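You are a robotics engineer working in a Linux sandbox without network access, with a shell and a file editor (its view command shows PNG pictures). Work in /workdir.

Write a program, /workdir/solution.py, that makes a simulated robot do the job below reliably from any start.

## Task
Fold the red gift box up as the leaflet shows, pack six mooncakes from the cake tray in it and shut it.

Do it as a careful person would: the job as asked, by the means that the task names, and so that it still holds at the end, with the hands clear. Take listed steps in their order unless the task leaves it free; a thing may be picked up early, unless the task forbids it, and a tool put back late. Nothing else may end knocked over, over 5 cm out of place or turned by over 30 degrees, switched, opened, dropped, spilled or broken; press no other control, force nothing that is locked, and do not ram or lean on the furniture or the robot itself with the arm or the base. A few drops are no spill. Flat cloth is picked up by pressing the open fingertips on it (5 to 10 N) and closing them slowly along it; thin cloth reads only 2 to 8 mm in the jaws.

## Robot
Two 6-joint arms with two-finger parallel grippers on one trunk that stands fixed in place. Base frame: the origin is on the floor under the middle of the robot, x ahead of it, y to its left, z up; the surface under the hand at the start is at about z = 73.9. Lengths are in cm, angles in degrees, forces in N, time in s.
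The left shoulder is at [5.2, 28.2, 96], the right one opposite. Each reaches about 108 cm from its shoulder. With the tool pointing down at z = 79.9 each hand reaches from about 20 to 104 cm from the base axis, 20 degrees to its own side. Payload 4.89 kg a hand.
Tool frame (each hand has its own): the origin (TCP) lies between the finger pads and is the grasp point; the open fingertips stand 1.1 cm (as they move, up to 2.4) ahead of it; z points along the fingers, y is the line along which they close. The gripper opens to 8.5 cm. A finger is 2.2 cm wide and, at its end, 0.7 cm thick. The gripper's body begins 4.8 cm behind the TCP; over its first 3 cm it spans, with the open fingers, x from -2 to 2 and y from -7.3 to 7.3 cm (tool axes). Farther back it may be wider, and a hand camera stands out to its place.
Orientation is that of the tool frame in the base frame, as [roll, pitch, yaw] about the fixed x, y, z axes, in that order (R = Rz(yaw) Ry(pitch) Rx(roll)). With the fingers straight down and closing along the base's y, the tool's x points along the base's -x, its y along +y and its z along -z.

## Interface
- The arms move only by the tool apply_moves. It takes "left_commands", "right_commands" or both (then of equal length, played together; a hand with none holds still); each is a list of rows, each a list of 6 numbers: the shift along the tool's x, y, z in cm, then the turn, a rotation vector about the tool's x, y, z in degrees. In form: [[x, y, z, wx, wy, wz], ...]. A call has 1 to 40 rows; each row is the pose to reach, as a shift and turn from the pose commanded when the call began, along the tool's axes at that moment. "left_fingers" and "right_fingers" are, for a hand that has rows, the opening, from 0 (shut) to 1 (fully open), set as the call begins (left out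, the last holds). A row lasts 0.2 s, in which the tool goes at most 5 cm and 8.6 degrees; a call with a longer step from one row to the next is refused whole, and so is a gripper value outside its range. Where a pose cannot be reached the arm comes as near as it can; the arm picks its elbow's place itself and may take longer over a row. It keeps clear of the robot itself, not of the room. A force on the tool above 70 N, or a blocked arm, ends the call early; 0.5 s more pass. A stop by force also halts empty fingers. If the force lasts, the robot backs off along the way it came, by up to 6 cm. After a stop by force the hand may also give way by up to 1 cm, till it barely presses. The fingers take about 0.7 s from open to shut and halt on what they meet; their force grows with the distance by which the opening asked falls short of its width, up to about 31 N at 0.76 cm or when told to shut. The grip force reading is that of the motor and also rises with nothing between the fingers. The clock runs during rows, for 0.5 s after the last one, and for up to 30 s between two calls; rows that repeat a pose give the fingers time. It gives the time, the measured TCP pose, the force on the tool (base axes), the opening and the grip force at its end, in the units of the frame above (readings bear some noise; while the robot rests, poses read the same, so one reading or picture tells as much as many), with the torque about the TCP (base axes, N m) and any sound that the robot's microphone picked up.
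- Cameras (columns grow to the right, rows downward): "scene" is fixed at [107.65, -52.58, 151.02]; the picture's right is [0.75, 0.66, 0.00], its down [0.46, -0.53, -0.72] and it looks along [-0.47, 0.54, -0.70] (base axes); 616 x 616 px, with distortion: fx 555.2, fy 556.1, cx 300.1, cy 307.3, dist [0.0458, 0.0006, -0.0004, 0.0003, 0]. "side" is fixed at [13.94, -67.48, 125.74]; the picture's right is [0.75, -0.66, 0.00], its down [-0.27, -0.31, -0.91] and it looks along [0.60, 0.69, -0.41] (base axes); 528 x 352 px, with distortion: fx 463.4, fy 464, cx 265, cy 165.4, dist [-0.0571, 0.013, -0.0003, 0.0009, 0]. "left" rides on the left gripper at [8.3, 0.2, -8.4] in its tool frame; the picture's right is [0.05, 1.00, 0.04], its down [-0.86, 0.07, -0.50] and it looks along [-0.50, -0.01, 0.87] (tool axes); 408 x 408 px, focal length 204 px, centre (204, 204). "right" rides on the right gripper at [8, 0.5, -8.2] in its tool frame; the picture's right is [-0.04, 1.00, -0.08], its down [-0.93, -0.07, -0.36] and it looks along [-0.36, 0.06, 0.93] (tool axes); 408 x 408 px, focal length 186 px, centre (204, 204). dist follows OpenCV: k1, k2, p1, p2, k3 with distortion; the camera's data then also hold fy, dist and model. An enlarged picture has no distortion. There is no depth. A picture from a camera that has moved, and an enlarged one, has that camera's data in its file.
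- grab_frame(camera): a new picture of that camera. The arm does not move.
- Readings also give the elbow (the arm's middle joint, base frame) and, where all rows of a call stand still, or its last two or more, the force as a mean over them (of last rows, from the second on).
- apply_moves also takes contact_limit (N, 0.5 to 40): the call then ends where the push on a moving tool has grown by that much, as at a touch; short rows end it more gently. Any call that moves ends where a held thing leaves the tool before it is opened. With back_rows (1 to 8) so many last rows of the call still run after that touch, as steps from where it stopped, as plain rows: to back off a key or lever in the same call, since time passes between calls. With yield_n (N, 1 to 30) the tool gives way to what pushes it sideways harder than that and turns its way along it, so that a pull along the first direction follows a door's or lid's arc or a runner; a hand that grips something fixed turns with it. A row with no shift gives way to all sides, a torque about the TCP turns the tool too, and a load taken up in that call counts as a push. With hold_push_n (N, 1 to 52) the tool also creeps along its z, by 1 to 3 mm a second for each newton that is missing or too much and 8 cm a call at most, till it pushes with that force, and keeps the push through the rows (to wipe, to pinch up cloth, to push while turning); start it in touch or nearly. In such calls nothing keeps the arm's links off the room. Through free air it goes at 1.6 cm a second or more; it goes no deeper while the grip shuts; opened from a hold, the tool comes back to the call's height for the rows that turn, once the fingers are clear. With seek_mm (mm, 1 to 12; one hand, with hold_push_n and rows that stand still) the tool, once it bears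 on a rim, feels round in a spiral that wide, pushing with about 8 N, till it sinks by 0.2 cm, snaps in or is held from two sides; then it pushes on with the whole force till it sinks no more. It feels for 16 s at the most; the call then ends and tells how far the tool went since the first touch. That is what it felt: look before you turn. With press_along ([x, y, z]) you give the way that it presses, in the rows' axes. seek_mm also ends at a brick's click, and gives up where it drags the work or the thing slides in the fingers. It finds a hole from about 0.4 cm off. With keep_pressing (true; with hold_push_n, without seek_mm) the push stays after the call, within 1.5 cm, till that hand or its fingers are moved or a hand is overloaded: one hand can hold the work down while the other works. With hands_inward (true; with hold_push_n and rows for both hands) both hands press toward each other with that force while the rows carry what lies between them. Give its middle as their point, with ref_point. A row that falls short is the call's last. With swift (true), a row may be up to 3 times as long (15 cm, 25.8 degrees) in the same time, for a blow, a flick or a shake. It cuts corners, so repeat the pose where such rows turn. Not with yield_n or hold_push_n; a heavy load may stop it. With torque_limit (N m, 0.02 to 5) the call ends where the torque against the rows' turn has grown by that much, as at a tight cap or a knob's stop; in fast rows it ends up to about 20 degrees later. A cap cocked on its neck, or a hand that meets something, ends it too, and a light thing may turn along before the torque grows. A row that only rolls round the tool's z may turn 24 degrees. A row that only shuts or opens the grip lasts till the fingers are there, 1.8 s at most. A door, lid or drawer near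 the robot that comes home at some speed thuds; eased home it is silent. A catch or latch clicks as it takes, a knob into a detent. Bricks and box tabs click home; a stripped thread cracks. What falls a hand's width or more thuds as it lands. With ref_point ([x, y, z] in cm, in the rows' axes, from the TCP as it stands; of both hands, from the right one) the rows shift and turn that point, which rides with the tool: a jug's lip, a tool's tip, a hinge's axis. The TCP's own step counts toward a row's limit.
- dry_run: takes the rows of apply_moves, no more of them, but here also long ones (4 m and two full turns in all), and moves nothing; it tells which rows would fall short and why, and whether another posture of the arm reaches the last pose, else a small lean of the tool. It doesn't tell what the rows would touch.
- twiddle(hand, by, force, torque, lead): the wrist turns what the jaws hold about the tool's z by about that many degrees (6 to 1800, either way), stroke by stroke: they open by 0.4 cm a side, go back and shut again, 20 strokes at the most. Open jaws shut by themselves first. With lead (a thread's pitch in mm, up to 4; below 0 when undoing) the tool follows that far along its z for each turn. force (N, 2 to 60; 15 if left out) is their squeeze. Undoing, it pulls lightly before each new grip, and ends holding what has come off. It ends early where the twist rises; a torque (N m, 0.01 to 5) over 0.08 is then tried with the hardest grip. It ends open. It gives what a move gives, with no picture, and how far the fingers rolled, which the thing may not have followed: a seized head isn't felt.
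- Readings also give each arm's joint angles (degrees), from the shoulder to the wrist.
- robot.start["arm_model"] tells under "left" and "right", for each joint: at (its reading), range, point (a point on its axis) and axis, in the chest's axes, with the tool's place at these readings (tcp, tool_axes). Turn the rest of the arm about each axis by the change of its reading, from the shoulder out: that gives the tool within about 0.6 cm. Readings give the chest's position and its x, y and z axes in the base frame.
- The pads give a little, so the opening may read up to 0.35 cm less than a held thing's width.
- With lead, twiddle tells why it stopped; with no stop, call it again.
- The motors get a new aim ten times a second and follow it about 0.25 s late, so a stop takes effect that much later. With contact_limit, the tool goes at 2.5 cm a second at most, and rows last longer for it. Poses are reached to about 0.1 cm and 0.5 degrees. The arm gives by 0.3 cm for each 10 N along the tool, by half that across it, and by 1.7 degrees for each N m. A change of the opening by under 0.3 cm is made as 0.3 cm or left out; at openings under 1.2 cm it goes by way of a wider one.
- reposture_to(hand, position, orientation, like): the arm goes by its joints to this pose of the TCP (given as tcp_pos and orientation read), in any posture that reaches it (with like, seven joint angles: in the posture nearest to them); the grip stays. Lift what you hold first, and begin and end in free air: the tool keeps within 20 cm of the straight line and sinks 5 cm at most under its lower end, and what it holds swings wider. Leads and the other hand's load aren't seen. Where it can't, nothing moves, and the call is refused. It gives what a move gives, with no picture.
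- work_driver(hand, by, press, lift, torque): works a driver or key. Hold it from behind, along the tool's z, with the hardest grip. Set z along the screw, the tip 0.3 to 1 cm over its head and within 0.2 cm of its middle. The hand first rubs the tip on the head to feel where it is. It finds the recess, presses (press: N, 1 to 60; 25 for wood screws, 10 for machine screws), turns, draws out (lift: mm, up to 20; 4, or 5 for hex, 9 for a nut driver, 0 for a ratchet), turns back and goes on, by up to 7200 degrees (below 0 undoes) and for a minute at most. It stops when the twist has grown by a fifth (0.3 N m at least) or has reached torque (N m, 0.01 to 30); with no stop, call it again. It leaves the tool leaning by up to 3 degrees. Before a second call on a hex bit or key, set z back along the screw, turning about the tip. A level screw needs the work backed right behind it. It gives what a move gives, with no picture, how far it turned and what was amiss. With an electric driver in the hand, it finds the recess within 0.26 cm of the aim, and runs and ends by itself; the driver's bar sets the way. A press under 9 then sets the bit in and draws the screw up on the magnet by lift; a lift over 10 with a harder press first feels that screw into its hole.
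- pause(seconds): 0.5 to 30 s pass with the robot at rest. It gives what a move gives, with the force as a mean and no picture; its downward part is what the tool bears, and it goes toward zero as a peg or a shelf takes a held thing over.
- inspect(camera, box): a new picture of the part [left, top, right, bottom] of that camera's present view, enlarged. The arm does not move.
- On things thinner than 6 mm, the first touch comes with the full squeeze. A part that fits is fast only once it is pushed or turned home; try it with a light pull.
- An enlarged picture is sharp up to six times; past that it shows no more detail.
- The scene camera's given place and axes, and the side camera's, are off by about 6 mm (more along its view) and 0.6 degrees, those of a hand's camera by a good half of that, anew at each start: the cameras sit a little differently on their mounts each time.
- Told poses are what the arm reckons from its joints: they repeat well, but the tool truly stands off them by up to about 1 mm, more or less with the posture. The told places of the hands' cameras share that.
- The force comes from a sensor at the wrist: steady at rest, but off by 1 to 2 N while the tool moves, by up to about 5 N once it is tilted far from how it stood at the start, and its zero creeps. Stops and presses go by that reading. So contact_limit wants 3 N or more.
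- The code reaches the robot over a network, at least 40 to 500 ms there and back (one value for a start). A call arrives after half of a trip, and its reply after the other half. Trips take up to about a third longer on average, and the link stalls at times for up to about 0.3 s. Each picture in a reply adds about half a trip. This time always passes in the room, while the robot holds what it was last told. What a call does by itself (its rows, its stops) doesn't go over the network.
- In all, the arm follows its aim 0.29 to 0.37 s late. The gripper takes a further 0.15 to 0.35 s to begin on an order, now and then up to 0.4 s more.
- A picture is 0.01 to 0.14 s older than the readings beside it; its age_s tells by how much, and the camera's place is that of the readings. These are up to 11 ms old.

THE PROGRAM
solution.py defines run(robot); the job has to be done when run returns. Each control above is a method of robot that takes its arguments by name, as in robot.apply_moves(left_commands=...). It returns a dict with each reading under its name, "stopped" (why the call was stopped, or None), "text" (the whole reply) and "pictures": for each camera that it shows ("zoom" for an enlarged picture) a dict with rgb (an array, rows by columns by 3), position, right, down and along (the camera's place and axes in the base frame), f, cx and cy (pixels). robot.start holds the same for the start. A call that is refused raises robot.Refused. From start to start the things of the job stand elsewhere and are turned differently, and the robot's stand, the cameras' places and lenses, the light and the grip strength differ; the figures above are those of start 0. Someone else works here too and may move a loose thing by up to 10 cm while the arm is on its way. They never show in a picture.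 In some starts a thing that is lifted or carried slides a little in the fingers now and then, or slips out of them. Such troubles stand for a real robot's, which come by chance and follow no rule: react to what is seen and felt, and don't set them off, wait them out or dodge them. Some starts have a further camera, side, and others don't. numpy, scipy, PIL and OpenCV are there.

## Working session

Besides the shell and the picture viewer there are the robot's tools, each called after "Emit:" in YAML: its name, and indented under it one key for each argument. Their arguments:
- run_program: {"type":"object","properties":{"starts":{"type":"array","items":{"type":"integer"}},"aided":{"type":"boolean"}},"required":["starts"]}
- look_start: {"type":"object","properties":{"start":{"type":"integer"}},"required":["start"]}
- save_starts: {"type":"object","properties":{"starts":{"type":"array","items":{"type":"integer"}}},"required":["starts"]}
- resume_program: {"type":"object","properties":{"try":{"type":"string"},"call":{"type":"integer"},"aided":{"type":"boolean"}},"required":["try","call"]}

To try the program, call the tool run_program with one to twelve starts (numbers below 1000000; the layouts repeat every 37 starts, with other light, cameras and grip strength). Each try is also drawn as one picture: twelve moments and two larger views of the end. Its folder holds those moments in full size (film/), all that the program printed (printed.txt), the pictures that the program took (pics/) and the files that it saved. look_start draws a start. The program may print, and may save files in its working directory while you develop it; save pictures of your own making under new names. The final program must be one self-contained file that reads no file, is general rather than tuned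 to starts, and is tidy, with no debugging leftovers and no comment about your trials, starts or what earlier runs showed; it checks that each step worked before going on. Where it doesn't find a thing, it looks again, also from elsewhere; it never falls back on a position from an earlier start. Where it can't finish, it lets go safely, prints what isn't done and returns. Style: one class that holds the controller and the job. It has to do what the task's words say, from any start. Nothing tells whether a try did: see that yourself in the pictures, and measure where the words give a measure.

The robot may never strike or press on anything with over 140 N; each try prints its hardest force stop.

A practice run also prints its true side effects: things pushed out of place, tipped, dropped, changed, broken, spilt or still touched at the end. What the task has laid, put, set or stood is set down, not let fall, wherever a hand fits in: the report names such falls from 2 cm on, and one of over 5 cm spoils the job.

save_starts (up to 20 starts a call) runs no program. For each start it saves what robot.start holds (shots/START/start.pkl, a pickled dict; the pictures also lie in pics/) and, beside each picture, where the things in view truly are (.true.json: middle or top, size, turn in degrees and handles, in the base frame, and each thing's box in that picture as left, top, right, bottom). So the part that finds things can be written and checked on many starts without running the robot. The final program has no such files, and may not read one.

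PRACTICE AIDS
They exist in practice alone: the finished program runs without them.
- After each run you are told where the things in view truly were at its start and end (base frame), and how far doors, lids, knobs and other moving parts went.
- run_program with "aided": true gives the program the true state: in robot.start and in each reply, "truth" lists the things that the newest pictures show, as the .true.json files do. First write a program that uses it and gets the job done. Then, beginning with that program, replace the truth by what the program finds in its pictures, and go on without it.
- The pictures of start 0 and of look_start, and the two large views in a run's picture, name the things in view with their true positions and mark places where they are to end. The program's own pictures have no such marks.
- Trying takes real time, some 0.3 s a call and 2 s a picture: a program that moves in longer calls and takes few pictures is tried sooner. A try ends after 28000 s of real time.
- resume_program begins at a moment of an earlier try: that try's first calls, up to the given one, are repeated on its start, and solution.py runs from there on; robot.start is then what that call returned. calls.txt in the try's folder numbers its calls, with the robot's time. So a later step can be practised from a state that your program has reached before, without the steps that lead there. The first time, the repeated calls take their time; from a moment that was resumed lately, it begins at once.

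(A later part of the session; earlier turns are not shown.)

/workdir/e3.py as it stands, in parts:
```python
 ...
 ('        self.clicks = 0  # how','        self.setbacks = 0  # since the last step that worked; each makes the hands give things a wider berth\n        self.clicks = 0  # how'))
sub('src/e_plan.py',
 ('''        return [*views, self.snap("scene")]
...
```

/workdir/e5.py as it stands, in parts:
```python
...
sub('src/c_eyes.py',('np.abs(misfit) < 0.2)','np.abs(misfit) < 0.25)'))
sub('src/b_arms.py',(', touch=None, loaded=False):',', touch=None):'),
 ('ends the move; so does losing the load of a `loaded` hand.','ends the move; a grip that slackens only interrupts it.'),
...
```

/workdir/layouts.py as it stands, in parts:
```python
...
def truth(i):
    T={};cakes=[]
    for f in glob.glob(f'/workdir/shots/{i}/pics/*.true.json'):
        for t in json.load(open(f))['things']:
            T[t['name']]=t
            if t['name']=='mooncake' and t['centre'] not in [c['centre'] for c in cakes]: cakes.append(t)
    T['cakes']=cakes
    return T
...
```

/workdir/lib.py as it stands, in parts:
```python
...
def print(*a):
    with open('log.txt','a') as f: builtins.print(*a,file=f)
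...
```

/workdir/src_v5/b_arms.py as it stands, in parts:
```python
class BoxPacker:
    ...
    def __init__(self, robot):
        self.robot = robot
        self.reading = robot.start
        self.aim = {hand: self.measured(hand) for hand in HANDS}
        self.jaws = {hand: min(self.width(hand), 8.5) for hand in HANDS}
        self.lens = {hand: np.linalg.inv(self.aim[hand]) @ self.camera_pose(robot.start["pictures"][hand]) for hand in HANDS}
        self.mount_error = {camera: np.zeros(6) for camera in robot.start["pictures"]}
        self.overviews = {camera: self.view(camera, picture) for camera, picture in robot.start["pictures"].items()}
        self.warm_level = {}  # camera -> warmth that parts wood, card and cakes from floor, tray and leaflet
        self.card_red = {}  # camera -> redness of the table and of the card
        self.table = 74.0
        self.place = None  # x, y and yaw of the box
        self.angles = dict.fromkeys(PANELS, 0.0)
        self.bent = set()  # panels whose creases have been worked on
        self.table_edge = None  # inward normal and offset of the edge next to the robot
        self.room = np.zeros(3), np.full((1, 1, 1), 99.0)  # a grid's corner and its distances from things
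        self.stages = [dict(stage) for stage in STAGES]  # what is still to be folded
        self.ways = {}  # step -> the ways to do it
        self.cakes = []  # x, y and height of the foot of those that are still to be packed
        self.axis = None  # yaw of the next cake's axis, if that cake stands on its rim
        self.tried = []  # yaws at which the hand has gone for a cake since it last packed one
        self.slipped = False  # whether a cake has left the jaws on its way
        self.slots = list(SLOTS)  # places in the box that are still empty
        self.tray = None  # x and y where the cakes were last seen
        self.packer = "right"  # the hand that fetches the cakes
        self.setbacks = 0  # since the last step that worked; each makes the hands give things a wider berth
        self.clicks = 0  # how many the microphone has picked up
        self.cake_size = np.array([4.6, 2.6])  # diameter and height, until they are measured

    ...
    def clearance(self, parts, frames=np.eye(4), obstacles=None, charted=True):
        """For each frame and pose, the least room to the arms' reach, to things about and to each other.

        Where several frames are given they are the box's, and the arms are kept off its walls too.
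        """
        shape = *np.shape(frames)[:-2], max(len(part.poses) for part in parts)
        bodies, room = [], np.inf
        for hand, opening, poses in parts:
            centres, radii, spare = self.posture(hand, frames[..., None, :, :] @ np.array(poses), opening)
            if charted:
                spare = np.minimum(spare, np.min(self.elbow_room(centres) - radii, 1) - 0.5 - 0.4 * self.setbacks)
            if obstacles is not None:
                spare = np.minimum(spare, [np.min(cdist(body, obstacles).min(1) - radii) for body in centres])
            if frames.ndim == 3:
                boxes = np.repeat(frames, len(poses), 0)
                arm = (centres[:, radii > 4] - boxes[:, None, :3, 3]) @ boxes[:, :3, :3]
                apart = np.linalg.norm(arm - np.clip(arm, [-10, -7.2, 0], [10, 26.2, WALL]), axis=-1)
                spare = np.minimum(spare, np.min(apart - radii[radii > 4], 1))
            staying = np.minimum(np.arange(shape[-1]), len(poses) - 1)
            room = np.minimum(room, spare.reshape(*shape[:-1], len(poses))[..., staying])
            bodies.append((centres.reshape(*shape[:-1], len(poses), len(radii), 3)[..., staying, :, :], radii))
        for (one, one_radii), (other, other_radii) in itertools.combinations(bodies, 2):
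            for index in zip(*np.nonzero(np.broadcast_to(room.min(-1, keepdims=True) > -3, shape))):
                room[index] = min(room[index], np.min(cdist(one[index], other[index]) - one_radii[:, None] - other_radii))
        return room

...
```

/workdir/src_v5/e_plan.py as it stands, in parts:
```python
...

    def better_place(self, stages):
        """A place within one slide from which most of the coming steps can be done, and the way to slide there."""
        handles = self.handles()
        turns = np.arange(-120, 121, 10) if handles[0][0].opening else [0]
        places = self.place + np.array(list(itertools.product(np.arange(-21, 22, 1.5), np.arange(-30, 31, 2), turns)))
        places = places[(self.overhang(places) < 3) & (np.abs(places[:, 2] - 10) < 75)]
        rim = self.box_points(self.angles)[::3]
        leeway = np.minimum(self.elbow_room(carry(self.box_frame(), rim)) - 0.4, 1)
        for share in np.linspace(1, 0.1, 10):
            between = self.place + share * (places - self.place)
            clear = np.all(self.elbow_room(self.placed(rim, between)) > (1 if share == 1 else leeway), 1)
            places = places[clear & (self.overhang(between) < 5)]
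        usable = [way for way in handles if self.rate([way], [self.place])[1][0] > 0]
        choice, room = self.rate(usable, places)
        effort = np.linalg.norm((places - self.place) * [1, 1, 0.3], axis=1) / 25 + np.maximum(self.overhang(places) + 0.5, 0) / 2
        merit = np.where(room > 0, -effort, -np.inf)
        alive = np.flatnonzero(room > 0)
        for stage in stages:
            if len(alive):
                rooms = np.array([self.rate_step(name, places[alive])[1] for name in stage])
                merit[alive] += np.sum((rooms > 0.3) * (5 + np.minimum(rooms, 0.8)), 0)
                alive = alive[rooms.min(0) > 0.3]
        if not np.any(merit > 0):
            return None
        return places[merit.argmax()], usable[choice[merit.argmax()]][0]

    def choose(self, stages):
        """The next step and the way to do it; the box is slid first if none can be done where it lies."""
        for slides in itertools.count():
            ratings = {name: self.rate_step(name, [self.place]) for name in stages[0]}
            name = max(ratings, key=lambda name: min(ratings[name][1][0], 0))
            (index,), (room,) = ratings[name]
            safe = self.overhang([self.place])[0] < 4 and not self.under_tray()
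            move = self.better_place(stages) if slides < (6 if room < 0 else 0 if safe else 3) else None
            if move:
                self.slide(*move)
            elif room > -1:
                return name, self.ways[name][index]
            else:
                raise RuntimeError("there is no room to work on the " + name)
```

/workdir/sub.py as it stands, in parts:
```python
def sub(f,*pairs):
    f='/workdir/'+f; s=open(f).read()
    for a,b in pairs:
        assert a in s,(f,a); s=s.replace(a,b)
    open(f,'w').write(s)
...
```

```bash
cd /workdir && cat src/a_head.py && cat src/d_room.py && cat t53.py && cat mock.py && cat build.sh && cat rv.py
```

```text
"""Folds the red gift box as its leaflet shows, packs six mooncakes in it and shuts it.

Lengths are in cm, angles in degrees and forces in N. The box frame has its origin on the table
under the middle of the box's floor, with y toward the lid and z up.
"""
import contextlib
import itertools
import re
from collections import namedtuple

import cv2
import numpy as np
from scipy import ndimage, optimize
from scipy.spatial.distance import cdist
from scipy.spatial.transform import Rotation

X, Y, Z = np.eye(3)
HANDS = ("left", "right")
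OTHER = {"left": "right", "right": "left"}
OUTWARD = {"left": 1, "right": -1}
SHOULDERS = {hand: np.array([6, 42 * OUTWARD[hand], 96.0]) for hand in HANDS}  # where the arms swing about
CARD = 0.15  # thickness of the card
WALL = 5.2  # height of the box's walls
FRONT = 10.67  # from the front wall's crease to the inner wall's cut edge
LID = 13.77  # from the lid's hinge to the flap's
BRIM = 4.47  # depth of the wings and of the flap
TRAY = 0.4  # height of the tray's bottom over the table
HOVER = 11  # height of a TCP that is clear of the box's walls
SLOTS = [np.array([x, y, CARD]) for x in (5.4, 0, -5.4) for y in (2.8, -2.6)]
CAKES = len(SLOTS)
CAKE_MIDDLE = 1.3  # over a cake's foot
CAKE_LEANS = (0, 12, 20)  # of a hand that holds a cake; it reaches farther as it leans
QUARTER_TURN = np.arange(-55, 36, 6)  # leans of a hand that tips a cake over
COMPASS = np.array([[np.cos(angle), np.sin(angle), 0] for angle in np.arange(48) * np.pi / 24])

# The leaflet's pictures in turn: the creases of each, with the angles that they spring back to.
STAGES = [{"near side": 82, "far side": 82},
          {"near front ear": 92, "far front ear": 92, "near back ear": 92, "far back ear": 92},
          {"front wall": 42}, {"inner wall": 90}, {"near wing": 91, "far wing": 91, "flap": 86},
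          {"back wall": 30}, {"lid": 90}]

# The creases that stay square once the inner wall's tabs have locked.
LOCKED = {"front wall", "wall top", "inner wall", "near front ear", "far front ear", "near side", "far side"}

# Orders in which the left and the right hand pass their start (0), their rest (1) and their goal (2).
ROUTES = ["02 02", "022 002", "002 022", "0112 0022", "0022 0112", "012 012", "0122 0112", "0112 0122"]

# A hand's share in a step: its opening, and poses in the box frame that it takes, from the first on.
Part = namedtuple("Part", "hand opening poses")


def mirrored(half):
    return half + [(-x, y) for x, y in reversed(half)]


def cut_blank():
    """Panel name -> (parent, a point of its crease, its way out from the crease, flat outline)."""
    panels = {
        "floor": (None, (0, 0), (0, 1), mirrored([(9.6, -7.2), (9.6, 7.2)])),
        "front wall": ("floor", (0, -7.2), (0, -1), mirrored([(9.73, -7.2), (9.73, -12.4)])),
        "wall top": ("front wall", (0, -12.4), (0, -1), mirrored([(9.4, -12.4), (9.4, -12.9)])),
        "inner wall": ("wall top", (0, -12.9), (0, -1), mirrored(
            [(9.4, -12.9), (9.1, -17.87), (7, -17.87), (7, -18.08), (3.7, -18.08), (3.7, -17.87)])),
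        "back wall": ("floor", (0, 7.2), (0, 1), mirrored([(9.73, 7.2), (9.73, 12.4)])),
        "lid": ("back wall", (0, 12.4), (0, 1), mirrored([(9.3, 12.4), (9.3, 26.17)])),
        "flap": ("lid", (0, 26.17), (0, 1), mirrored([(8.8, 26.17), (7.65, 30.64)])),
    }
    wing = [(9.3, 12.85), (10, 13), (10.8, 13.5), (11.4, 14.1), (13.77, 17.87), (13.77, 23.95), (9.3, 25.7)]
    for end, sx in (("near", -1), ("far", 1)):
        side = [(9.6, -6.95), (14.8, -6.95), (14.8, 6.95), (9.6, 6.95)]
        panels[f"{end} side"] = ("floor", (sx * 9.6, 0), (sx, 0), np.multiply(side, (sx, 1)))
        panels[f"{end} wing"] = ("lid", (sx * 9.3, 20.5), (sx, 0), np.multiply(wing, (sx, 1)))
        for corner, sy, far in (("front", -1, 12.9), ("back", 1, 12.57)):
            ear = [(9.8, 6.95), (14.66, 6.95), (14.66, far - 2), (13.67, far), (9.8, far)]
            panels[f"{end} {corner} ear"] = (f"{end} side", (sx * 9.6, sy * 6.95), (0, sy), np.multiply(ear, (sx, sy)))
    return {name: (parent, np.append(hinge, CARD / 2), np.append(out, 0.0), np.insert(np.array(outline, float), 2, CARD / 2, 1))
            for name, (parent, hinge, out, outline) in panels.items()}


PANELS = cut_blank()


def cos(angle):
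    return np.cos(np.radians(angle))


def sin(angle):
    return np.sin(np.radians(angle))


def unit(vectors):
    return vectors / (np.linalg.norm(vectors, axis=-1, keepdims=True) + 1e-9)


def turn(vector):
    """The matrix of a rotation vector."""
    return cv2.Rodrigues(np.radians(np.asarray(vector, float)))[0]


def pose(position, rotation=np.eye(3)):
    matrix = np.eye(4)
    matrix[:3, :3], matrix[:3, 3] = rotation, position
    return matrix


def carry(matrix, points):
    return np.asarray(points) @ matrix[:3, :3].T + matrix[:3, 3]


def attitude(yaw=0, lean=(0, 0)):
    """Fingers down, the camera toward -x at yaw 0, and the wrist leaning toward (x, y) by that much."""
    return turn([-lean[1], lean[0], 0]) @ turn(yaw * Z) @ np.diag([-1.0, 1, -1])


def attitude_of(tcp):
    """(yaw, lean x, lean y) of a hand's pose."""
    back = -tcp[:3, 2]
    lean = unit(back[:2]) * np.degrees(np.arctan2(np.hypot(*back[:2]), back[2]))
    ahead = -turn([lean[1], -lean[0], 0]) @ tcp[:3, 0]
    return np.array([np.degrees(np.arctan2(ahead[1], ahead[0])), *lean])


def finger_length(opening):
    """How far the fingertips stand ahead of the TCP."""
    return np.interp(opening, [0, 2, 4, 6, 7.5, 8.5], [2.4, 2.38, 2.22, 1.9, 1.5, 1.1])


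def fingertip(point, rotation, opening=0):
    """The TCP pose that puts the middle of the fingertips at a point."""
    return pose(point, rotation) @ pose(-finger_length(opening) * Z)


def gap(a, b):
    """Distance and angle between two poses."""
    trace = np.sum(a[:3, :3] * b[:3, :3])
    return np.linalg.norm(a[:3, 3] - b[:3, 3]), np.degrees(np.arccos(np.clip((trace - 1) / 2, -1, 1)))


def blend(a, b, share):
    """A pose between two others; the yaw never passes through 180 degrees, where the wrist ends."""
    yaw, *lean = attitude_of(a) * (1 - share) + attitude_of(b) * share
    return pose(a[:3, 3] * (1 - share) + b[:3, 3] * share, attitude(yaw, lean))


def subdivide(paths, step, swing=7.5):
    """Cuts the hands' equally long paths into common rows, without their first poses."""
    rows = {hand: [] for hand in paths}
    for legs in zip(*(zip(path, path[1:]) for path in paths.values())):
        size = max(max(gap(a, b)[0] / step, np.linalg.norm(attitude_of(a) - attitude_of(b)) / swing) for a, b in legs)
        count = max(1, int(np.ceil(size - 1e-6)))
        for hand, (a, b) in zip(paths, legs):
            rows[hand] += [blend(a, b, (k + 1) / count) for k in range(count)]
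    return rows


def fold(angles):
    """Panel name -> the motion that takes it from the flat blank to its place in the box frame."""
    frames = {None: np.eye(4)}
    for name, (parent, hinge, out, _) in PANELS.items():
        rotation = turn(angles[name] * np.array([out[1], -out[0], 0]))
        frames[name] = frames[parent] @ pose(hinge - rotation @ hinge, rotation)
    return frames


def rim_points(outline, spacing):
    """Points along a polygon's sides, and the sides' directions there."""
    points, ways = [], []
    for a, b in zip(outline, np.roll(outline, -1, 0)):
        count = int(np.linalg.norm(b - a) / spacing + 0.3)
        points += [a + (b - a) * (k + 0.5) / count for k in range(count)]
        ways += [unit(b - a)] * count
    return np.array(points), np.array(ways)


RIMS = {name: rim_points(panel[3], 0.7) for name, panel in PANELS.items()}


def sample(image, pixels, outside=np.nan):
    """An image's values at (column, row) places."""
    return ndimage.map_coordinates(image, [pixels[..., 1], pixels[..., 0]], output=float, order=1, cval=outside)


def shade(image, hull, value=1):
    """Fills a polygon that is given in fractions of pixels."""
    cv2.fillPoly(image, [np.round(np.clip(hull, -4000, 4000) * 16).astype(np.int32)], value, shift=4)


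def pressing(spot, yaw, lean):
    """The shut hand just touching the card at a spot."""
    rotation = attitude(yaw, lean)
    return fingertip([*spot, CARD + np.abs(rotation[2, :2]) @ [0.85, 0.3]], rotation)


def on_side(sx, y, lean, height=2.6):
    """The hand astride a side wall that sags outward, and then holding it upright; it leans along the wall."""
    return [fingertip([sx * x, y, height], attitude(-90 * np.sign(y), (0, lean))) for x in (10.1, 9.6)]


def on_front(lean, height=2.4):
    """The hand astride the front wall, leaning along it."""
    return fingertip([0, -6.95, height], attitude(0, (lean, 0)))


def hooking(name, out, up):
    """The upright hand with its narrow face so far out from a crease that lies on the table."""
    _, hinge, way, _ = PANELS[name]
    return fingertip(hinge * [1, 1, 0] + way * (out + 1.1) + Z * up, attitude(-90 * way[1]))


def overbending(name, depth, angle):
    """The hand on the back of a panel, pressing it over to an angle."""
    radius = depth - np.interp(angle, [90, 130], [1.4, 0.7])
    return hooking(name, radius * cos(angle) + 0.08 * sin(angle), radius * sin(angle) + 0.08 * (1 - cos(angle)))


def at_ear(name, inward, outward, lean):
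    """The hand near an ear's crease, so far in from the side wall and out along it."""
    _, hinge, way, _ = PANELS[name]
    point = [hinge[0] - np.sign(hinge[0]) * inward, hinge[1] + way[1] * outward, 1.6]
    return fingertip(point, attitude(-90 * way[1], (0, lean)))


def rolling(y, z, lean, tilt, aside):
    """The hand with its jaws across the front wall and tilted out from it, with their middle so far aside of a point."""
    return fingertip([0, y, z + abs(sin(lean))], attitude(0, (lean, -tilt))) @ pose(aside * Y)


def clamping():
    """The hand astride the near half of the double front wall, leaning away from its far half."""
    return pose(-4 * X) @ rolling(-7.3, 0.8, -24, 0, 0.4)


def on_ridge(height):
    """The shut hand over the far end of the double front wall."""
    return fingertip([8, -6.85, height], attitude(-90, (0, 15)))


def on_flap(angle):
    """The hand that pinches the flap while the back wall and the lid stand at an angle."""
    tilt = min(0.9 * angle - 25, 8)
    point = [0, 7.2 + (WALL + LID) * cos(angle) - 2 * sin(tilt), (WALL + LID) * sin(angle) + 2 * cos(tilt)]
    return fingertip(point, attitude(0, (0, -tilt)))


def poking(hand, y, z, beyond=0):
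    """The shut hand leaning to its own side, with the leading edge of its tips at a point or beyond it."""
    side = OUTWARD[hand]
    return fingertip([0, y, z], attitude(-90 * side, (0, 35 * side))) @ pose([1.1, 0, beyond])


def under_lid(angle, radius=WALL + LID + 0.08):
    """The left hand under the lid's end while the back wall and the lid stand at an angle."""
    return poking("left", 7.2 + radius * cos(angle), radius * sin(angle), np.interp(angle, [0, 30, 60], [0, 0.2, 1.5]))


def on_lid(angle, radius=None):
    """The left hand on the lid while that leans by an angle from the upright back wall."""
    radius = radius or np.interp(angle, [0, 45, 70, 90], [4.5, 6.5, 9, 10])
    short = 2.2 * np.tan(np.radians(max(0, angle - 55)))
    return poking("left", 7.2 - radius * sin(angle), WALL + CARD + radius * cos(angle), -short)


def tucking(lid, flap, radius=3):
    """The right hand on the flap while the lid leans by an angle and the flap stands out from plumb by another."""
    return poking("right", 7.12 - LID * sin(lid) - radius * sin(flap), WALL + LID * cos(lid) - radius * cos(flap))


def on_cake(foot, yaw, lean):
    """The hand round the cake that lies on a point, with level jaws and leaning toward its camera."""
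    return fingertip(foot + CAKE_MIDDLE * Z, attitude(yaw, (-lean * cos(yaw), -lean * sin(yaw))), 4.4) @ pose(0.35 * Z)


def slot_yaw(slot):
    """The yaw that puts the fingers between a slot's neighbours and lets the hand lean away from its wall."""
    return 45 * np.sign(slot[1])



    # ---------------------------------------------------------------- seeing the cakes and the table

    def cake_outline(self, view, cakes, diameter, height):
        """Points round each cake (x, y, height of its foot): on its top's far rim and its rounded foot's near rim."""
        ring = cakes[..., None, :] + COMPASS * diameter / 2
        far = (cakes - view["pose"][:3, 3]) @ COMPASS.T > -diameter / 2
        return ring + Z * (self.table + np.where(far[..., None], height, 0.6))

    def spot_cakes(self, views, middle, radius, foot=TRAY):
        """Rough places of cakes, the clearest first: where edges run along a cake's outline in the views."""
        cell = 0.25
        grids = [self.level_grid(middle, radius + 3, cell, height) for height in (foot, foot + self.cake_size[1])]
        total = count = warm = 0
        for view in views:
            fields = []
            for grid in grids:
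                pixels = self.project(view, grid)
                tones = [sample(tone, pixels, 0) for tone in view["tones"]]
                slopes = [dx + 1j * dy for dx, dy in (np.gradient(cv2.GaussianBlur(tone, (0, 0), 0.8), cell) for tone in tones)]
                seen = ndimage.minimum_filter(sample(view["open"], pixels, 0) > 0.99, 5)
                strength = sum(abs(slope) ** 2 for slope in slopes) + 0.08
                fields.append((sum(slope ** 2 for slope in slopes) / strength * seen, seen))
            warm = warm + np.sign(tones[0] - self.warm_level[view["camera"]]) * seen
            for way in COMPASS[::2]:
                far = (grids[0] - view["pose"][:3, 3]) @ way > -self.cake_size[0] / 2
                shift = -np.round(way[:2] * self.cake_size[0] / 2 / cell).astype(int)
                edge, seen = (np.where(far, np.roll(top, shift, (0, 1)), np.roll(low, shift, (0, 1)))
                              for low, top in zip(*fields))
                total, count = total + (edge / complex(*way[:2]) ** 2).real, count + seen
        score = total / (count + 4) * (ndimage.minimum_filter(warm, 7) > 0)
        peaks = (score == ndimage.maximum_filter(score, 23)) & (score > 0.33)
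        return list((grids[0][peaks] - Z * self.table)[np.argsort(-score[peaks])])

    def measure_cakes(self, views, cakes, resize=False):
        """Exact places of cakes from the sharpest edges near their outlines; with `resize`, their size too."""
        steps = np.arange(-0.8, 0.81, 0.05)
        cakes, size = np.array(cakes), self.cake_size.copy()
        for spread in (0.5, 0.3, 0.25):
            rows, offsets = [], []
            for view in views:
                ring = self.cake_outline(view, cakes, *size)
                pixels = self.project(view, ring[:, :, None] + steps[:, None] * COMPASS[:, None])
                slope = np.linalg.norm([ndimage.gaussian_filter1d(sample(tone, pixels, 0), 1.5, order=1, mode="nearest")
                                        for tone in view["tones"]], axis=0)
                best = np.argmax(slope * np.exp(-(steps / spread) ** 4 / 8), -1)
                good = (sample(view["open"], pixels, 0).min(-1) > 0.99) & (slope.max(-1) > 0.0125)
                rays = ring - view["pose"][:3, 3]
                lean = np.sum(rays * COMPASS, -1) / -rays[..., 2]
                for cake, way in zip(*np.nonzero(good)):
                    by_shift = np.outer(np.arange(len(cakes)) == cake, COMPASS[way, :2])
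                    rows.append(np.append(by_shift, [0.5, max(lean[cake, way], 0)]))
                    offsets.append(steps[best[cake, way]])
            prior = np.diag([0.3] * 2 * len(cakes) + [0.5 if resize else 5] * 2)
            rows, offsets = np.vstack([*rows, prior]), np.append(offsets, np.zeros(len(prior)))
            change = np.zeros(len(prior))
            for _ in range(8):
                weight = 1 / np.hypot(1, (offsets - rows @ change) / 0.1)
                change = np.linalg.lstsq(rows * weight[:, None], offsets * weight, rcond=None)[0]
            cakes[:, :2] += change[:-2].reshape(-1, 2)
            size += change[-2:]
        if resize:
            self.cake_size = size
        return list(cakes)

    def cake_top(self, cake):
        return self.level_grid(cake, 1, 0.1, cake[2] + self.cake_size[1])

    def reddish(self, view, points):
        """1 for points that look nearly as red as the card, -1 for other ones and 0 for those that are hidden."""
        red, seen = self.lay_out(view, view["red"], points)
        return np.sign(red - np.dot([0.3, 0.7], self.card_red[view["camera"]])) * seen

    def looks_red(self, views, cake):
        """Whether what seems a cake is a part of the box or a drawing of it."""
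        return np.sum([self.reddish(view, self.cake_top(cake)) for view in views]) > 0

    def shows_pattern(self, view, cake):
        """Whether a cake's top bears the stamped pattern; its underside is plain."""
        hue, _ = self.lay_out(view, view["tones"][1], self.cake_top(cake))
        return np.std(hue - cv2.GaussianBlur(hue, (0, 0), 3)) > 0.016

    def spot_standing(self, views, laid):
        """Notes a fallen cake that stands on its rim among those laid in the box; no lying cake fits its outline."""
        radius, half = self.cake_size / 2
        edges = np.vstack([COMPASS[::3] * (radius - 0.2) + side * (half - 0.3) * Z for side in (-1, 1)])
        spots, yaws = np.mgrid[-8:8.1:0.2, -5.6:5.7:0.2, CARD:1].reshape(3, -1).T, np.arange(0, 180, 10)

        def fit(rotation, height):
            points = spots[:, None] + height * Z + edges @ rotation.T
            free = np.all(np.linalg.norm((points[:, :, None] - laid)[..., :2], axis=-1) > radius, -1)
            return np.mean(free & np.all([self.reddish(view, carry(self.box_frame(), points)) < 0 for view in views], 0), 1)

        fits = np.array([fit(turn(yaw * Z) @ turn(90 * Y), radius) for yaw in yaws])
        if fits.max() > 0.9 and fit(np.eye(3), half).max() < 0.8:
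            ways, places = np.nonzero(fits > fits.max() - 0.1)
            self.axis = self.place[2] + np.angle(np.exp(2j * np.radians(yaws[ways])).sum(), deg=True) / 2
            self.cakes = [carry(self.box_frame(), spots[places].mean(0)) + (radius - CAKE_MIDDLE - self.table) * Z]

    def chart_table(self, views):
        """Finds the table's edge next to the robot, the cakes, and the room that tray and leaflet take up."""
        grid = self.level_grid(self.place, 75, 1, 0)
        votes = []
        for view in views:
            warmth, seen = self.lay_out(view, view["tones"][0], grid)
            votes.append(np.sign(warmth - self.warm_level[view["camera"]]) * seen)
        close = [vote for vote, view in zip(votes, views) if view["camera"] in HANDS]
        top = np.where(np.min(close, 0) < 0, -1, np.max(close, 0))
        near = np.hypot(*(grid[..., :2] - self.place[:2]).T).T < 50
        bins, edges = np.arange(-50, 10, 0.25), []
        for yaw in np.arange(-35, 35.1, 0.5):
            inward = np.array([cos(yaw), sin(yaw)])
            profile = np.histogram((grid[near][:, :2] - self.place[:2]) @ inward, bins, weights=top[near])[0]
            rise = np.convolve(profile, np.repeat([1, -1], 40), "valid")
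            edges.append((rise.max(), *inward, self.place[:2] @ inward + bins[rise.argmax() + 40]))
        self.table_edge = np.array(max(edges)[1:])

        cakes = self.spot_cakes(views, self.place[:2] - [0, 20], 55)
        cakes = [cake for cake in cakes if self.inland(cake) > 1 and not self.in_box(cake)]
        cakes = [cake for cake in cakes if np.linalg.norm(cake - np.median(cakes[:5], 0)) < 22][:CAKES]
        self.tray = np.mean(cakes, 0)[:2] if cakes else self.beside_box("right", 0, 35)
        to_cakes = np.min([np.linalg.norm(grid[..., :2] - cake[:2], axis=-1) for cake in cakes] or [np.inf], 0)
        solid = ndimage.grey_closing((np.sum(votes, 0) <= 0) | (to_cakes < 3), 7) & (self.inland(grid) > 2)
        tall = solid & (self.inland(grid) > 20) & (to_cakes > 9)
        run = np.cumsum(tall, 0)
        run -= np.maximum.accumulate(run * ~tall, 0)
        heights = np.where(solid, np.clip(3 * run, 3, 27), -1)
        self.room = grid[0, 0], ndimage.distance_transform_edt(np.arange(40) > heights[..., None]) - 0.5

    def inland(self, points):
        """How far points lie behind the table's edge."""
        return points[..., :2] @ self.table_edge[:2] - self.table_edge[2]

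    def elbow_room(self, points):
        """How far points are from the tray, the leaflet and all that is not known to be bare table."""
        corner, distances = self.room
        return ndimage.map_coordinates(distances, np.moveaxis(points - corner, -1, 0), order=1, mode="nearest")
from rv import *
import time
T=Try('078_start3002'); print(T.cks); p=T.state(256); self=p
print(p.place,p.under_tray(),p.overhang([p.place]),p.rate_step('lid',[p.place]),p.rate(p.ways['lid'],[p.place]),p.rate(p.packing_ways(),[p.place]))
handles = self.handles()
turns = np.arange(-120, 121, 10)
places = self.place + np.array(list(itertools.product(np.arange(-21, 22, 1.5), np.arange(-30, 31, 2), turns)))
places = places[(self.overhang(places) < 3) & (np.abs(places[:, 2] - 10) < 75)]; print(len(places))
rim = self.box_points(self.angles)[::3]
er=self.elbow_room(carry(self.box_frame(), rim)); print('room now',np.sort(er)[:8])
leeway = np.minimum(er - 0.4, 1)
for share in np.linspace(1, 0.1, 10):
    between = self.place + share * (places - self.place)
    clear = np.all(self.elbow_room(self.placed(rim, between)) > (1 if share == 1 else leeway), 1)
    places = places[clear & (self.overhang(between) < 5)]
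    if share in (1,) or share<0.15:
        good=places[self.rate_step('lid',places)[1]>0.3]; print(share,len(places),len(good),good.min(0) if len(good) else '',good.max(0) if len(good) else '')
print([(w[0].hand[0],self.rate([w],[self.place])[1][0].round(1)) for w in handles])
usable = [way for way in handles if self.rate([way], [self.place])[1][0] > 0]
ch,room=self.rate(usable,places); print((room>0).sum(), self.rate_step('lid',places[room>0])[1].max())
# kinematic mock: checks the control flow, row limits and routes offline
import os,sys,time; os.makedirs('/tmp/mock',exist_ok=True); sys.path.insert(0,'/workdir')
from core import *
from layouts import *
from t2 import load
class Robot:
    class Refused(Exception): pass
    def __init__(s,st): s.start=st; s.r=dict(st); s.n=0; s.t=0; s.T={h:pose(st[h+'_tcp_pos'],Rotation.from_euler('xyz',st[h+'_orientation'],degrees=True).as_matrix()) for h in HANDS}
    def pause(s,**k): return s.r
    def apply_moves(s,**k):
        s.n+=1; s.r=dict(s.r); s.r['stopped']=None; s.r['text']='click'
        for h in HANDS:
            if h+'_commands' in k:
                R=np.array(k[h+'_commands']); assert 1<=len(R)<=40; prev=s.T[h]
                for r in R:
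                    T=s.T[h]@pose(r[:3],turn(r[3:])); g=gap(prev,T); assert g[0]<5 and g[1]<8.6,g; prev=T
                s.T[h]=T; s.r[h+'_tcp_pos']=T[:3,3]; s.r[h+'_orientation']=Rotation.from_matrix(T[:3,:3]).as_euler('xyz',degrees=True)
                s.r[h+'_wrist_force']=[0,0,15*(carry(T,2.4*Z)[2]<s.table+.2)]
            if h+'_fingers' in k: s.r[h+'_gripper_width']=max(.6,8.5*k[h+'_fingers']); s.r[h+'_finger_force']=4
        s.t+=.2*len(R)+.7
        return s.r
for i,q in enumerate(load()):
    if len(sys.argv)>1 and str(i) not in sys.argv[1:]: continue
    p=q; p.robot=Robot(start(i)); p.robot.table=p.table; t=time.time()
    tc=[np.array([*c['centre'][:2],TRAY]) for c in truth(i)['cakes']]
    def survey():
        for yaw, height in ((0, 13), (55, 26), (-55, 26)): p.travel({hand: p.lookout(hand, p.beside_box(hand), yaw, height) for hand in HANDS},dict.fromkeys(HANDS,0))
        p.chart_table([v for c,v in p.overviews.items() if c!='side' and c in p.warm_level])
        p.spot_cakes=lambda v,m,r,f=TRAY:[c for c in tc if np.linalg.norm(c[:2]-m[:2])<r]
        p.measure_cakes=lambda v,c,resize=False:c
    p.survey=survey; p.shows_pattern=lambda *a:True; p.looks_red=lambda *a:False; p.look=lambda *a,**k:None; p.snap=lambda *a,**k:None
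    lay=p.lay_cake
    def lay2(slot,yaw,lean):
        j=np.argmin([np.linalg.norm(c[:2]-p.aim[p.packer][:2,3]) for c in tc]); tc[j]=carry(p.box_frame(),slot)-p.table*Z; return lay(slot,yaw,lean)
    p.lay_cake=lay2
    def lg():
        import traceback; print(traceback.format_exc()[-900:]); raise SystemExit
    p.let_go=lg
    print(i,end=' ')
    try: p.do_job()
    except SystemExit: pass
    print(p.robot.n,round(p.robot.t),round(time.time()-t),end=' | ')
#!/bin/bash
# build.sh [devfile]: core.py = the parts; solution.py = core + run() or a dev tail
cd /workdir; cat src/[a-y]_*.py > core.py
if [ -n "$1" ]; then cat core.py dev.py $1 > solution.py; else cat core.py src/z_run.py > solution.py; fi
python -m py_compile solution.py
# rebuilds the program's state and views from a try's folder
import sys,glob,pickle,os; sys.path.insert(0,'/workdir')
from core import *
from PIL import Image
np.set_printoptions(precision=2,suppress=True,linewidth=200)
def many(f):
    out=[]
    with open(f,'rb') as h:
        while True:
            try: out.append(pickle.load(h))
            except EOFError: return out
class Try:
    def __init__(s,run):
        s.d='/workdir/runs/'+run; V=[v for v in many(s.d+'/views.pkl')]
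        fs=sorted((f for f in glob.glob(s.d+'/pics/*.png')),key=lambda f:int(os.path.basename(f).split('_')[0]))
        V=[v for v in V if v[0]>0]; fs=fs[len(fs)-len(V):]
        s.V={v[0]:(*v,f) for v,f in zip(V,fs)}
        s.cks=sorted(int(f.split('ck_')[1][:-4]) for f in glob.glob(s.d+'/ck_*'))
    def state(s,n):
        n=max([c for c in s.cks if c<=n] or s.cks[:1]); p=BoxPacker.__new__(BoxPacker); p.__dict__.update(pickle.load(open(f'{s.d}/ck_{n}.pkl','rb')))
        p.room,p.overviews=pickle.load(open(s.d+'/room.pkl','rb')); p.ways={}; p.setbacks=0; p.packer=getattr(p,'packer','right'); return p
    def rgb(s,n): return np.array(Image.open(s.V[n][4]).convert('RGB'))
    def view(s,p,n):
        _,cam,pic,reading,f=s.V[n]; p.reading=reading; v=p.view(cam,{**pic,'rgb':s.rgb(n)}); v['rgb']=s.rgb(n); return v
def mont(ims,cols=4,S=400):
    o=[]
    for im in ims:
        k=S/max(im.shape[:2]); im=cv2.resize(im,None,fx=k,fy=k,interpolation=cv2.INTER_AREA if k<1 else cv2.INTER_LINEAR); z=np.zeros((S,S,3),np.uint8); z[:im.shape[0],:im.shape[1]]=im[:S,:S]; o.append(z)
    while len(o)%cols: o.append(o[0]*0)
    Image.fromarray(np.vstack([np.hstack(o[i:i+cols]) for i in range(0,len(o),cols)])).save('/workdir/v/m.png')
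```

```bash
cd /workdir && python t53.py && cat runs/078_start3002/log.txt | cut -c1-170 | tail -60; cat layouts.py; cat sub.py
```

```text
[16, 45, 61, 77, 93, 122, 138, 153, 180, 209, 225, 241, 257, 262, 279, 284, 301, 306]
[81.31 17.59 43.58] False [-3.51] (array([0]), array([-9.])) (array([0]), array([-9.])) (array([2]), array([-4.06]))
8776
room now [5.4  5.4  5.65 5.65 5.69 5.69 5.7  5.74]
1.0 3611 0  
0.1 3593 0  
[('l', np.float64(2.0)), ('r', np.float64(2.0)), ('l', np.float64(2.0)), ('r', np.float64(-9.0)), ('l', np.float64(2.0)), ('r', np.float64(2.0)), ('l', np.float64(2.0)), ('r', np.float64(-9.0)), ('l', np.float64(2.0)), ('r', np.float64(0.1)), ('l', np.float64(2.0)), ('r', np.float64(-9.0))]
3593 0.16884146813013956
   slide [77.86 22.97 53.58] -> [ 77.86  22.97 -16.42] left 2.8 False
   look 97 [77.84 23.04 53.53] err [0.14 0.04 0.53] 96/105 70/70 183/183 ns=81/81 fs=82/83 ffe=-27 fbe=-28
   look 106 [ 77.98  23.1  -16.01] err [ 0.08  0.   -0.01] 99/105 56/59 174/174 ns=81/81 fs=82/81 ffe=-29 fbe=-23
   far front ear [('r', [90.0, -0.0, -30.0]), ('l', [-90.0, -0.0, 15.0])] [0.98]
   look 110 [ 77.92  23.04 -16.22] err [ 0.02 -0.06 -0.22] 77/88 135/136 146/147 ns=82 fs=81/81 ffe=-29/-28 fbe=-21/-23
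   look 122 [ 77.93  23.1  -16.5 ] err [ 0.03 -0.1  -0.5 ] 79/88 149/154 121/122 ns=82 fs=82/81 ffe=92/92 fbe=-21/-23
== choose call 122 t 187.4
   far back ear [('l', [-90.0, -0.0, -0.0]), ('r', [90.0, -0.0, -38.0])] [0.51]
   look 126 [ 77.97  23.14 -16.41] err [ 0.07 -0.06 -0.41] 58/64 111/114 146/147 ns=81 fs=81/81 fbe=-21/-23
   look 138 [ 78.08  23.15 -16.74] err [ 0.08 -0.05  0.26] 96/100 102/106 118/119 ns=81 fs=81/81 fbe=92/92
== choose call 138 t 208.0
   front wall [('r', [90.0, -0.0, -0.0]), ('l', [0.0, -0.0, 15.0])] [0.48]
   look 142 [ 78.03  23.11 -16.83] err [ 0.03 -0.09  0.17] 110/114 71/71 55/58 ns=81/80 fs=81/81
   look 153 [ 78.13  23.16 -16.75] err [ 0.03 -0.04  0.25] 113/115 54/59 53/53 fw=40/38 ns=81/80 fs=82/81
== choose call 153 t 235.8
   inner wall [('r', [0.0, -15.0, -35.0]), ('l', [-90.0, -0.0, 20.0])] [2.]
   look 157 [ 78.13  23.26 -16.94] err [0.03 0.06 0.06] 78/87 156/219 172/175 fw=40/38 ns=82 fs=81/81
   STOP 167 stopped in row 5 (right hand): the held thing left the tool; the commanded pose is now the measured one
    173 heard: click, click
   look 180 [ 77.84  23.49 -17.01] err [ 0.04  0.09 -0.01] 57/60 158/158 39/39 fw=88/90 wt=94/91 iw=91/88 ns=91/89 fs=90/89
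== choose call 180 t 278.3
   slide [ 77.84  23.49 -17.01] -> [80.84 17.49 42.99] left 2.8 False
   look 184 [ 77.88  23.43 -16.8 ] err [0.08 0.03 0.2 ] 118/149 55/59 175/177 
   look 193 [80.96 17.53 43.42] err [0.06 0.03 0.42] 139/152 132/169 173/177 
   near wing [('r', [0.0, -0.0, -0.0]), ('l', [-30.0, -0.0, 15.0])] [2.]
   look 197 [80.94 17.54 43.38] err [0.04 0.04 0.38] 163/175 66/72 160/168 
   look 209 [81.06 17.66 43.31] err [0.06 0.06 0.31] 169/189 71/81 156/159 nwg=88/90
== choose call 209 t 329.9
   far wing [('l', [0.0, -0.0, -0.0]), ('r', [-60.0, -15.0, -45.0])] [0.87]
   look 213 [81.1  17.63 43.42] err [0.1  0.03 0.42] 70/70 63/63 97/97 
   look 225 [81.12 17.64 43.39] err [0.12 0.04 0.39] 77/77 68/68 95/96 fwg=91/90
== choose call 225 t 358.5
   flap [('l', [-90.0, -0.0, -0.0]), ('r', [-0.0, -15.0, -30.0])] [0.68]
   look 229 [81.12 17.7  43.48] err [0.12 0.1  0.48] 59/59 112/114 109/109 
   look 241 [81.31 17.59 43.58] err [0.21 0.09 0.58] 80/80 107/110 105/105 f=83/82
== choose call 241 t 386.0
   back wall [('l', [0.0, -0.0, 25.0]), ('r', [0.0, -22.0, -0.0])] [2.]
   look 245 [81.25 17.49 43.32] err [ 0.15 -0.01  0.32] 278/286 142/142 119/119 f=83/82
   look 257 [81.33 17.49 43.26] err [ 0.13 -0.01  0.26] 167/174 127/127 99/100 bw=29 f=49/48
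== choose call 257 t 412.6
   TROUBLE 257 RuntimeError: there is no room to work on the lid
   look 262 [81.33 17.49 43.24] err [ 0.13 -0.01  0.24] 160/167 128/128 99/101 bw=29
== choose call 262 t 417.3
   TROUBLE 262 RuntimeError: there is no room to work on the lid
   look 267 [81.33 17.49 43.25] err [ 0.13 -0.01  0.25] 160/167 129/129 100/101 bw=29
   spot 279 7
chart 73.42 [ 0.99  0.11 67.29] [88.41 -5.8 ] {'scene': array([-0.52,  0.61, -1.4 ,  0.23,  0.28, -0.46]), 'right': array([-0.13,  0.18,  0.2 , -0.3 ,  0.12, -0.48]), 'le
== choose call 279 t 435.3
   TROUBLE 279 RuntimeError: there is no room to work on the lid
   look 284 [81.29 17.6  43.4 ] err [0.09 0.1  0.4 ] 46/52 108/118 241/245 bw=30/30
== choose call 284 t 441.0
   TROUBLE 284 RuntimeError: there is no room to work on the lid
   look 289 [81.29 17.6  43.4 ] err [0.09 0.1  0.4 ] 46/51 109/119 241/245 bw=30/30
   spot 301 7
chart 73.42 [ 0.99  0.11 67.26] [88.37 -5.82] {'scene': array([-0.52,  0.61, -1.4 ,  0.23,  0.28, -0.46]), 'right': array([-0.13,  0.18,  0.2 , -0.3 ,  0.12, -0.48]), 'le
== choose call 301 t 459.0
   TROUBLE 301 RuntimeError: there is no room to work on the lid
   look 306 [81.29 17.61 43.41] err [0.09 0.11 0.41] 46/52 102/115 242/246 bw=30/30
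== choose call 306 t 463.8
   TROUBLE 306 RuntimeError: there is no room to work on the lid
import json,glob,pickle,numpy as np
def truth(i):
    T={};cakes=[]
    for f in glob.glob(f'/workdir/shots/{i}/pics/*.true.json'):
        for t in json.load(open(f))['things']:
            T[t['name']]=t
            if t['name']=='mooncake' and t['centre'] not in [c['centre'] for c in cakes]: cakes.append(t)
    T['cakes']=cakes
    return T
def start(i): return pickle.load(open(f'/workdir/shots/{i}/start.pkl','rb'))
def sub(f,*pairs):
    f='/workdir/'+f; s=open(f).read()
    for a,b in pairs:
        assert a in s,(f,a); s=s.replace(a,b)
    open(f,'w').write(s)
def block(f,a,b,new):
    f='/workdir/'+f; s=open(f).read(); i=s.index(a); j=s.index(b,i+1) if b else len(s)
    open(f,'w').write(s[:i]+new+s[j:])
```

```bash
cd /workdir && python - <<'E'
from sub import *
sub('src/e_plan.py',
('''    def better_place(self, stages):
        """A place within one slide from which most of the coming steps can be done, and the way to slide there."""''',
'''    def better_place(self, stages, least):
        """A place within one slide where most of the coming steps have at least so much room, and the way to slide there."""'''),
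('''np.sum((rooms > 0.3) * (5''','''np.sum((rooms > least) * (5'''),
('''alive[rooms.min(0) > 0.3]''','''alive[rooms.min(0) > least]'''),
('''            move = self.better_place(stages) if slides < (6 if room < 0 else 0 if safe else 3) else None
''','''            move = self.better_place(stages, 0.3) if slides < (6 if room < 0 else 0 if safe else 3) else None
            if not move and room < -0.3 and slides < 6:  # a tight place is better than none
                move = self.better_place(stages[:1], max(room + 0.3, -0.7))
'''))
sub('src/b_arms.py',('- 0.5 - 0.4 * self.setbacks)','- 0.5 - 0.4 * (self.setbacks % 3))'),
("# since the last step that worked; each makes the hands give things a wider berth","# since the last step that worked; they vary the berth that the hands give things"))
E
./build.sh && cp final_v5.py solution.py && python - <<'E'
from layouts import *
print([(i,len(truth(i)['cakes'])) for i in range(37) if len(truth(i)['cakes'])!=6])
E
ls runs | grep -E "start(29|66|103|1028|1065|2027|3026)$"; nproc
```

```text
[(20, 0), (21, 0), (22, 0), (23, 0), (24, 0), (25, 0), (26, 0), (27, 0), (28, 0), (29, 0), (30, 0), (31, 0), (32, 0), (33, 0), (34, 0), (35, 0), (36, 0)]
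050_start29
051_start66
052_start1028
058_start1065
2
```

Emit:
save_starts:
  starts: [20,21,22,23,24,25,26,27,28,29,30,31,32,33,34,35,36]

```text
shots/20: start.pkl, pics/000_scene.true.json, pics/000_right.true.json, pics/000_left.true.json, pics/000_side.true.json
shots/21: start.pkl, pics/000_scene.true.json, pics/000_right.true.json, pics/000_left.true.json, pics/000_side.true.json
shots/22: start.pkl, pics/000_scene.true.json, pics/000_right.true.json, pics/000_left.true.json, pics/000_side.true.json
shots/23: start.pkl, pics/000_scene.true.json, pics/000_right.true.json, pics/000_left.true.json, pics/000_side.true.json
shots/24: start.pkl, pics/000_scene.true.json, pics/000_right.true.json, pics/000_left.true.json, pics/000_side.true.json
shots/25: start.pkl, pics/000_scene.true.json, pics/000_right.true.json, pics/000_left.true.json, pics/000_side.true.json
shots/26: start.pkl, pics/000_scene.true.json, pics/000_right.true.json, pics/000_left.true.json, pics/000_side.true.json
shots/27: start.pkl, pics/000_scene.true.json, pics/000_right.true.json, pics/000_left.true.json, pics/000_side.true.json
shots/28: start.pkl, pics/000_scene.true.json, pics/000_right.true.json, pics/000_left.true.json, pics/000_side.true.json
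shots/29: start.pkl, pics/000_scene.true.json, pics/000_right.true.json, pics/000_left.true.json, pics/000_side.true.json
shots/30: start.pkl, pics/000_scene.true.json, pics/000_right.true.json, pics/000_left.true.json, pics/000_side.true.json
shots/31: start.pkl, pics/000_scene.true.json, pics/000_right.true.json, pics/000_left.true.json, pics/000_side.true.json
shots/32: start.pkl, pics/000_scene.true.json, pics/000_right.true.json, pics/000_left.true.json, pics/000_side.true.json
shots/33: start.pkl, pics/000_scene.true.json, pics/000_right.true.json, pics/000_left.true.json, pics/000_side.true.json
shots/34: start.pkl, pics/000_scene.true.json, pics/000_right.true.json, pics/000_left.true.json, pics/000_side.true.json
shots/35: start.pkl, pics/000_scene.true.json, pics/000_right.true.json, pics/000_left.true.json, pics/000_side.true.json
shots/36: start.pkl, pics/000_scene.true.json, pics/000_right.true.json, pics/000_left.true.json, pics/000_side.true.json
```

```bash
cd /workdir && python - <<'E'
from layouts import *
print([(i,len(truth(i)['cakes'])) for i in range(37) if len(truth(i)['cakes'])!=6])
E
time python mc.py 16 5 29
```

```text
[]
24 layouts; missing [0, 1, 12, 14, 15, 16, 17, 18, 19, 33, 34, 35, 36]
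32 tries 32 ok; slides [ 0  0  3  8 15  5  1]
5 068_start2003 4 True 6 (0.2, 'inner wall') []
real	2m13.728s
user	4m13.517s
sys	0m6.164s
```

```bash
cd /workdir && (python mc.py 10 > mc_v6.txt 2>&1); cat mc_v6.txt
```

```text
Still running in the background as job /tmp/bash_jobs.1000/b9fe004c1f19 (pid 15527).
```

```bash
cd /workdir && cat mc_v6.txt
```

```text
24 layouts; missing [0, 1, 12, 14, 15, 16, 17, 18, 19, 33, 34, 35, 36]
240 tries 240 ok; slides [ 1 72 94 42 17  9  4  1]
5 068_start2003 4 True 6 (0.2, 'inner wall') []
8 051_start45 3 True 3 (0.1, 'far front ear') ['the hands have no free way']
24 050_start24 1 True 6 (0.2, 'near side') ['oom to work on the back wall']
24 050_start24 3 True 6 (0.2, 'front wall') []
24 050_start24 5 True 7 (0.6, 'inner wall') []
24 051_start61 6 True 6 (0.2, 'far wing') []
```

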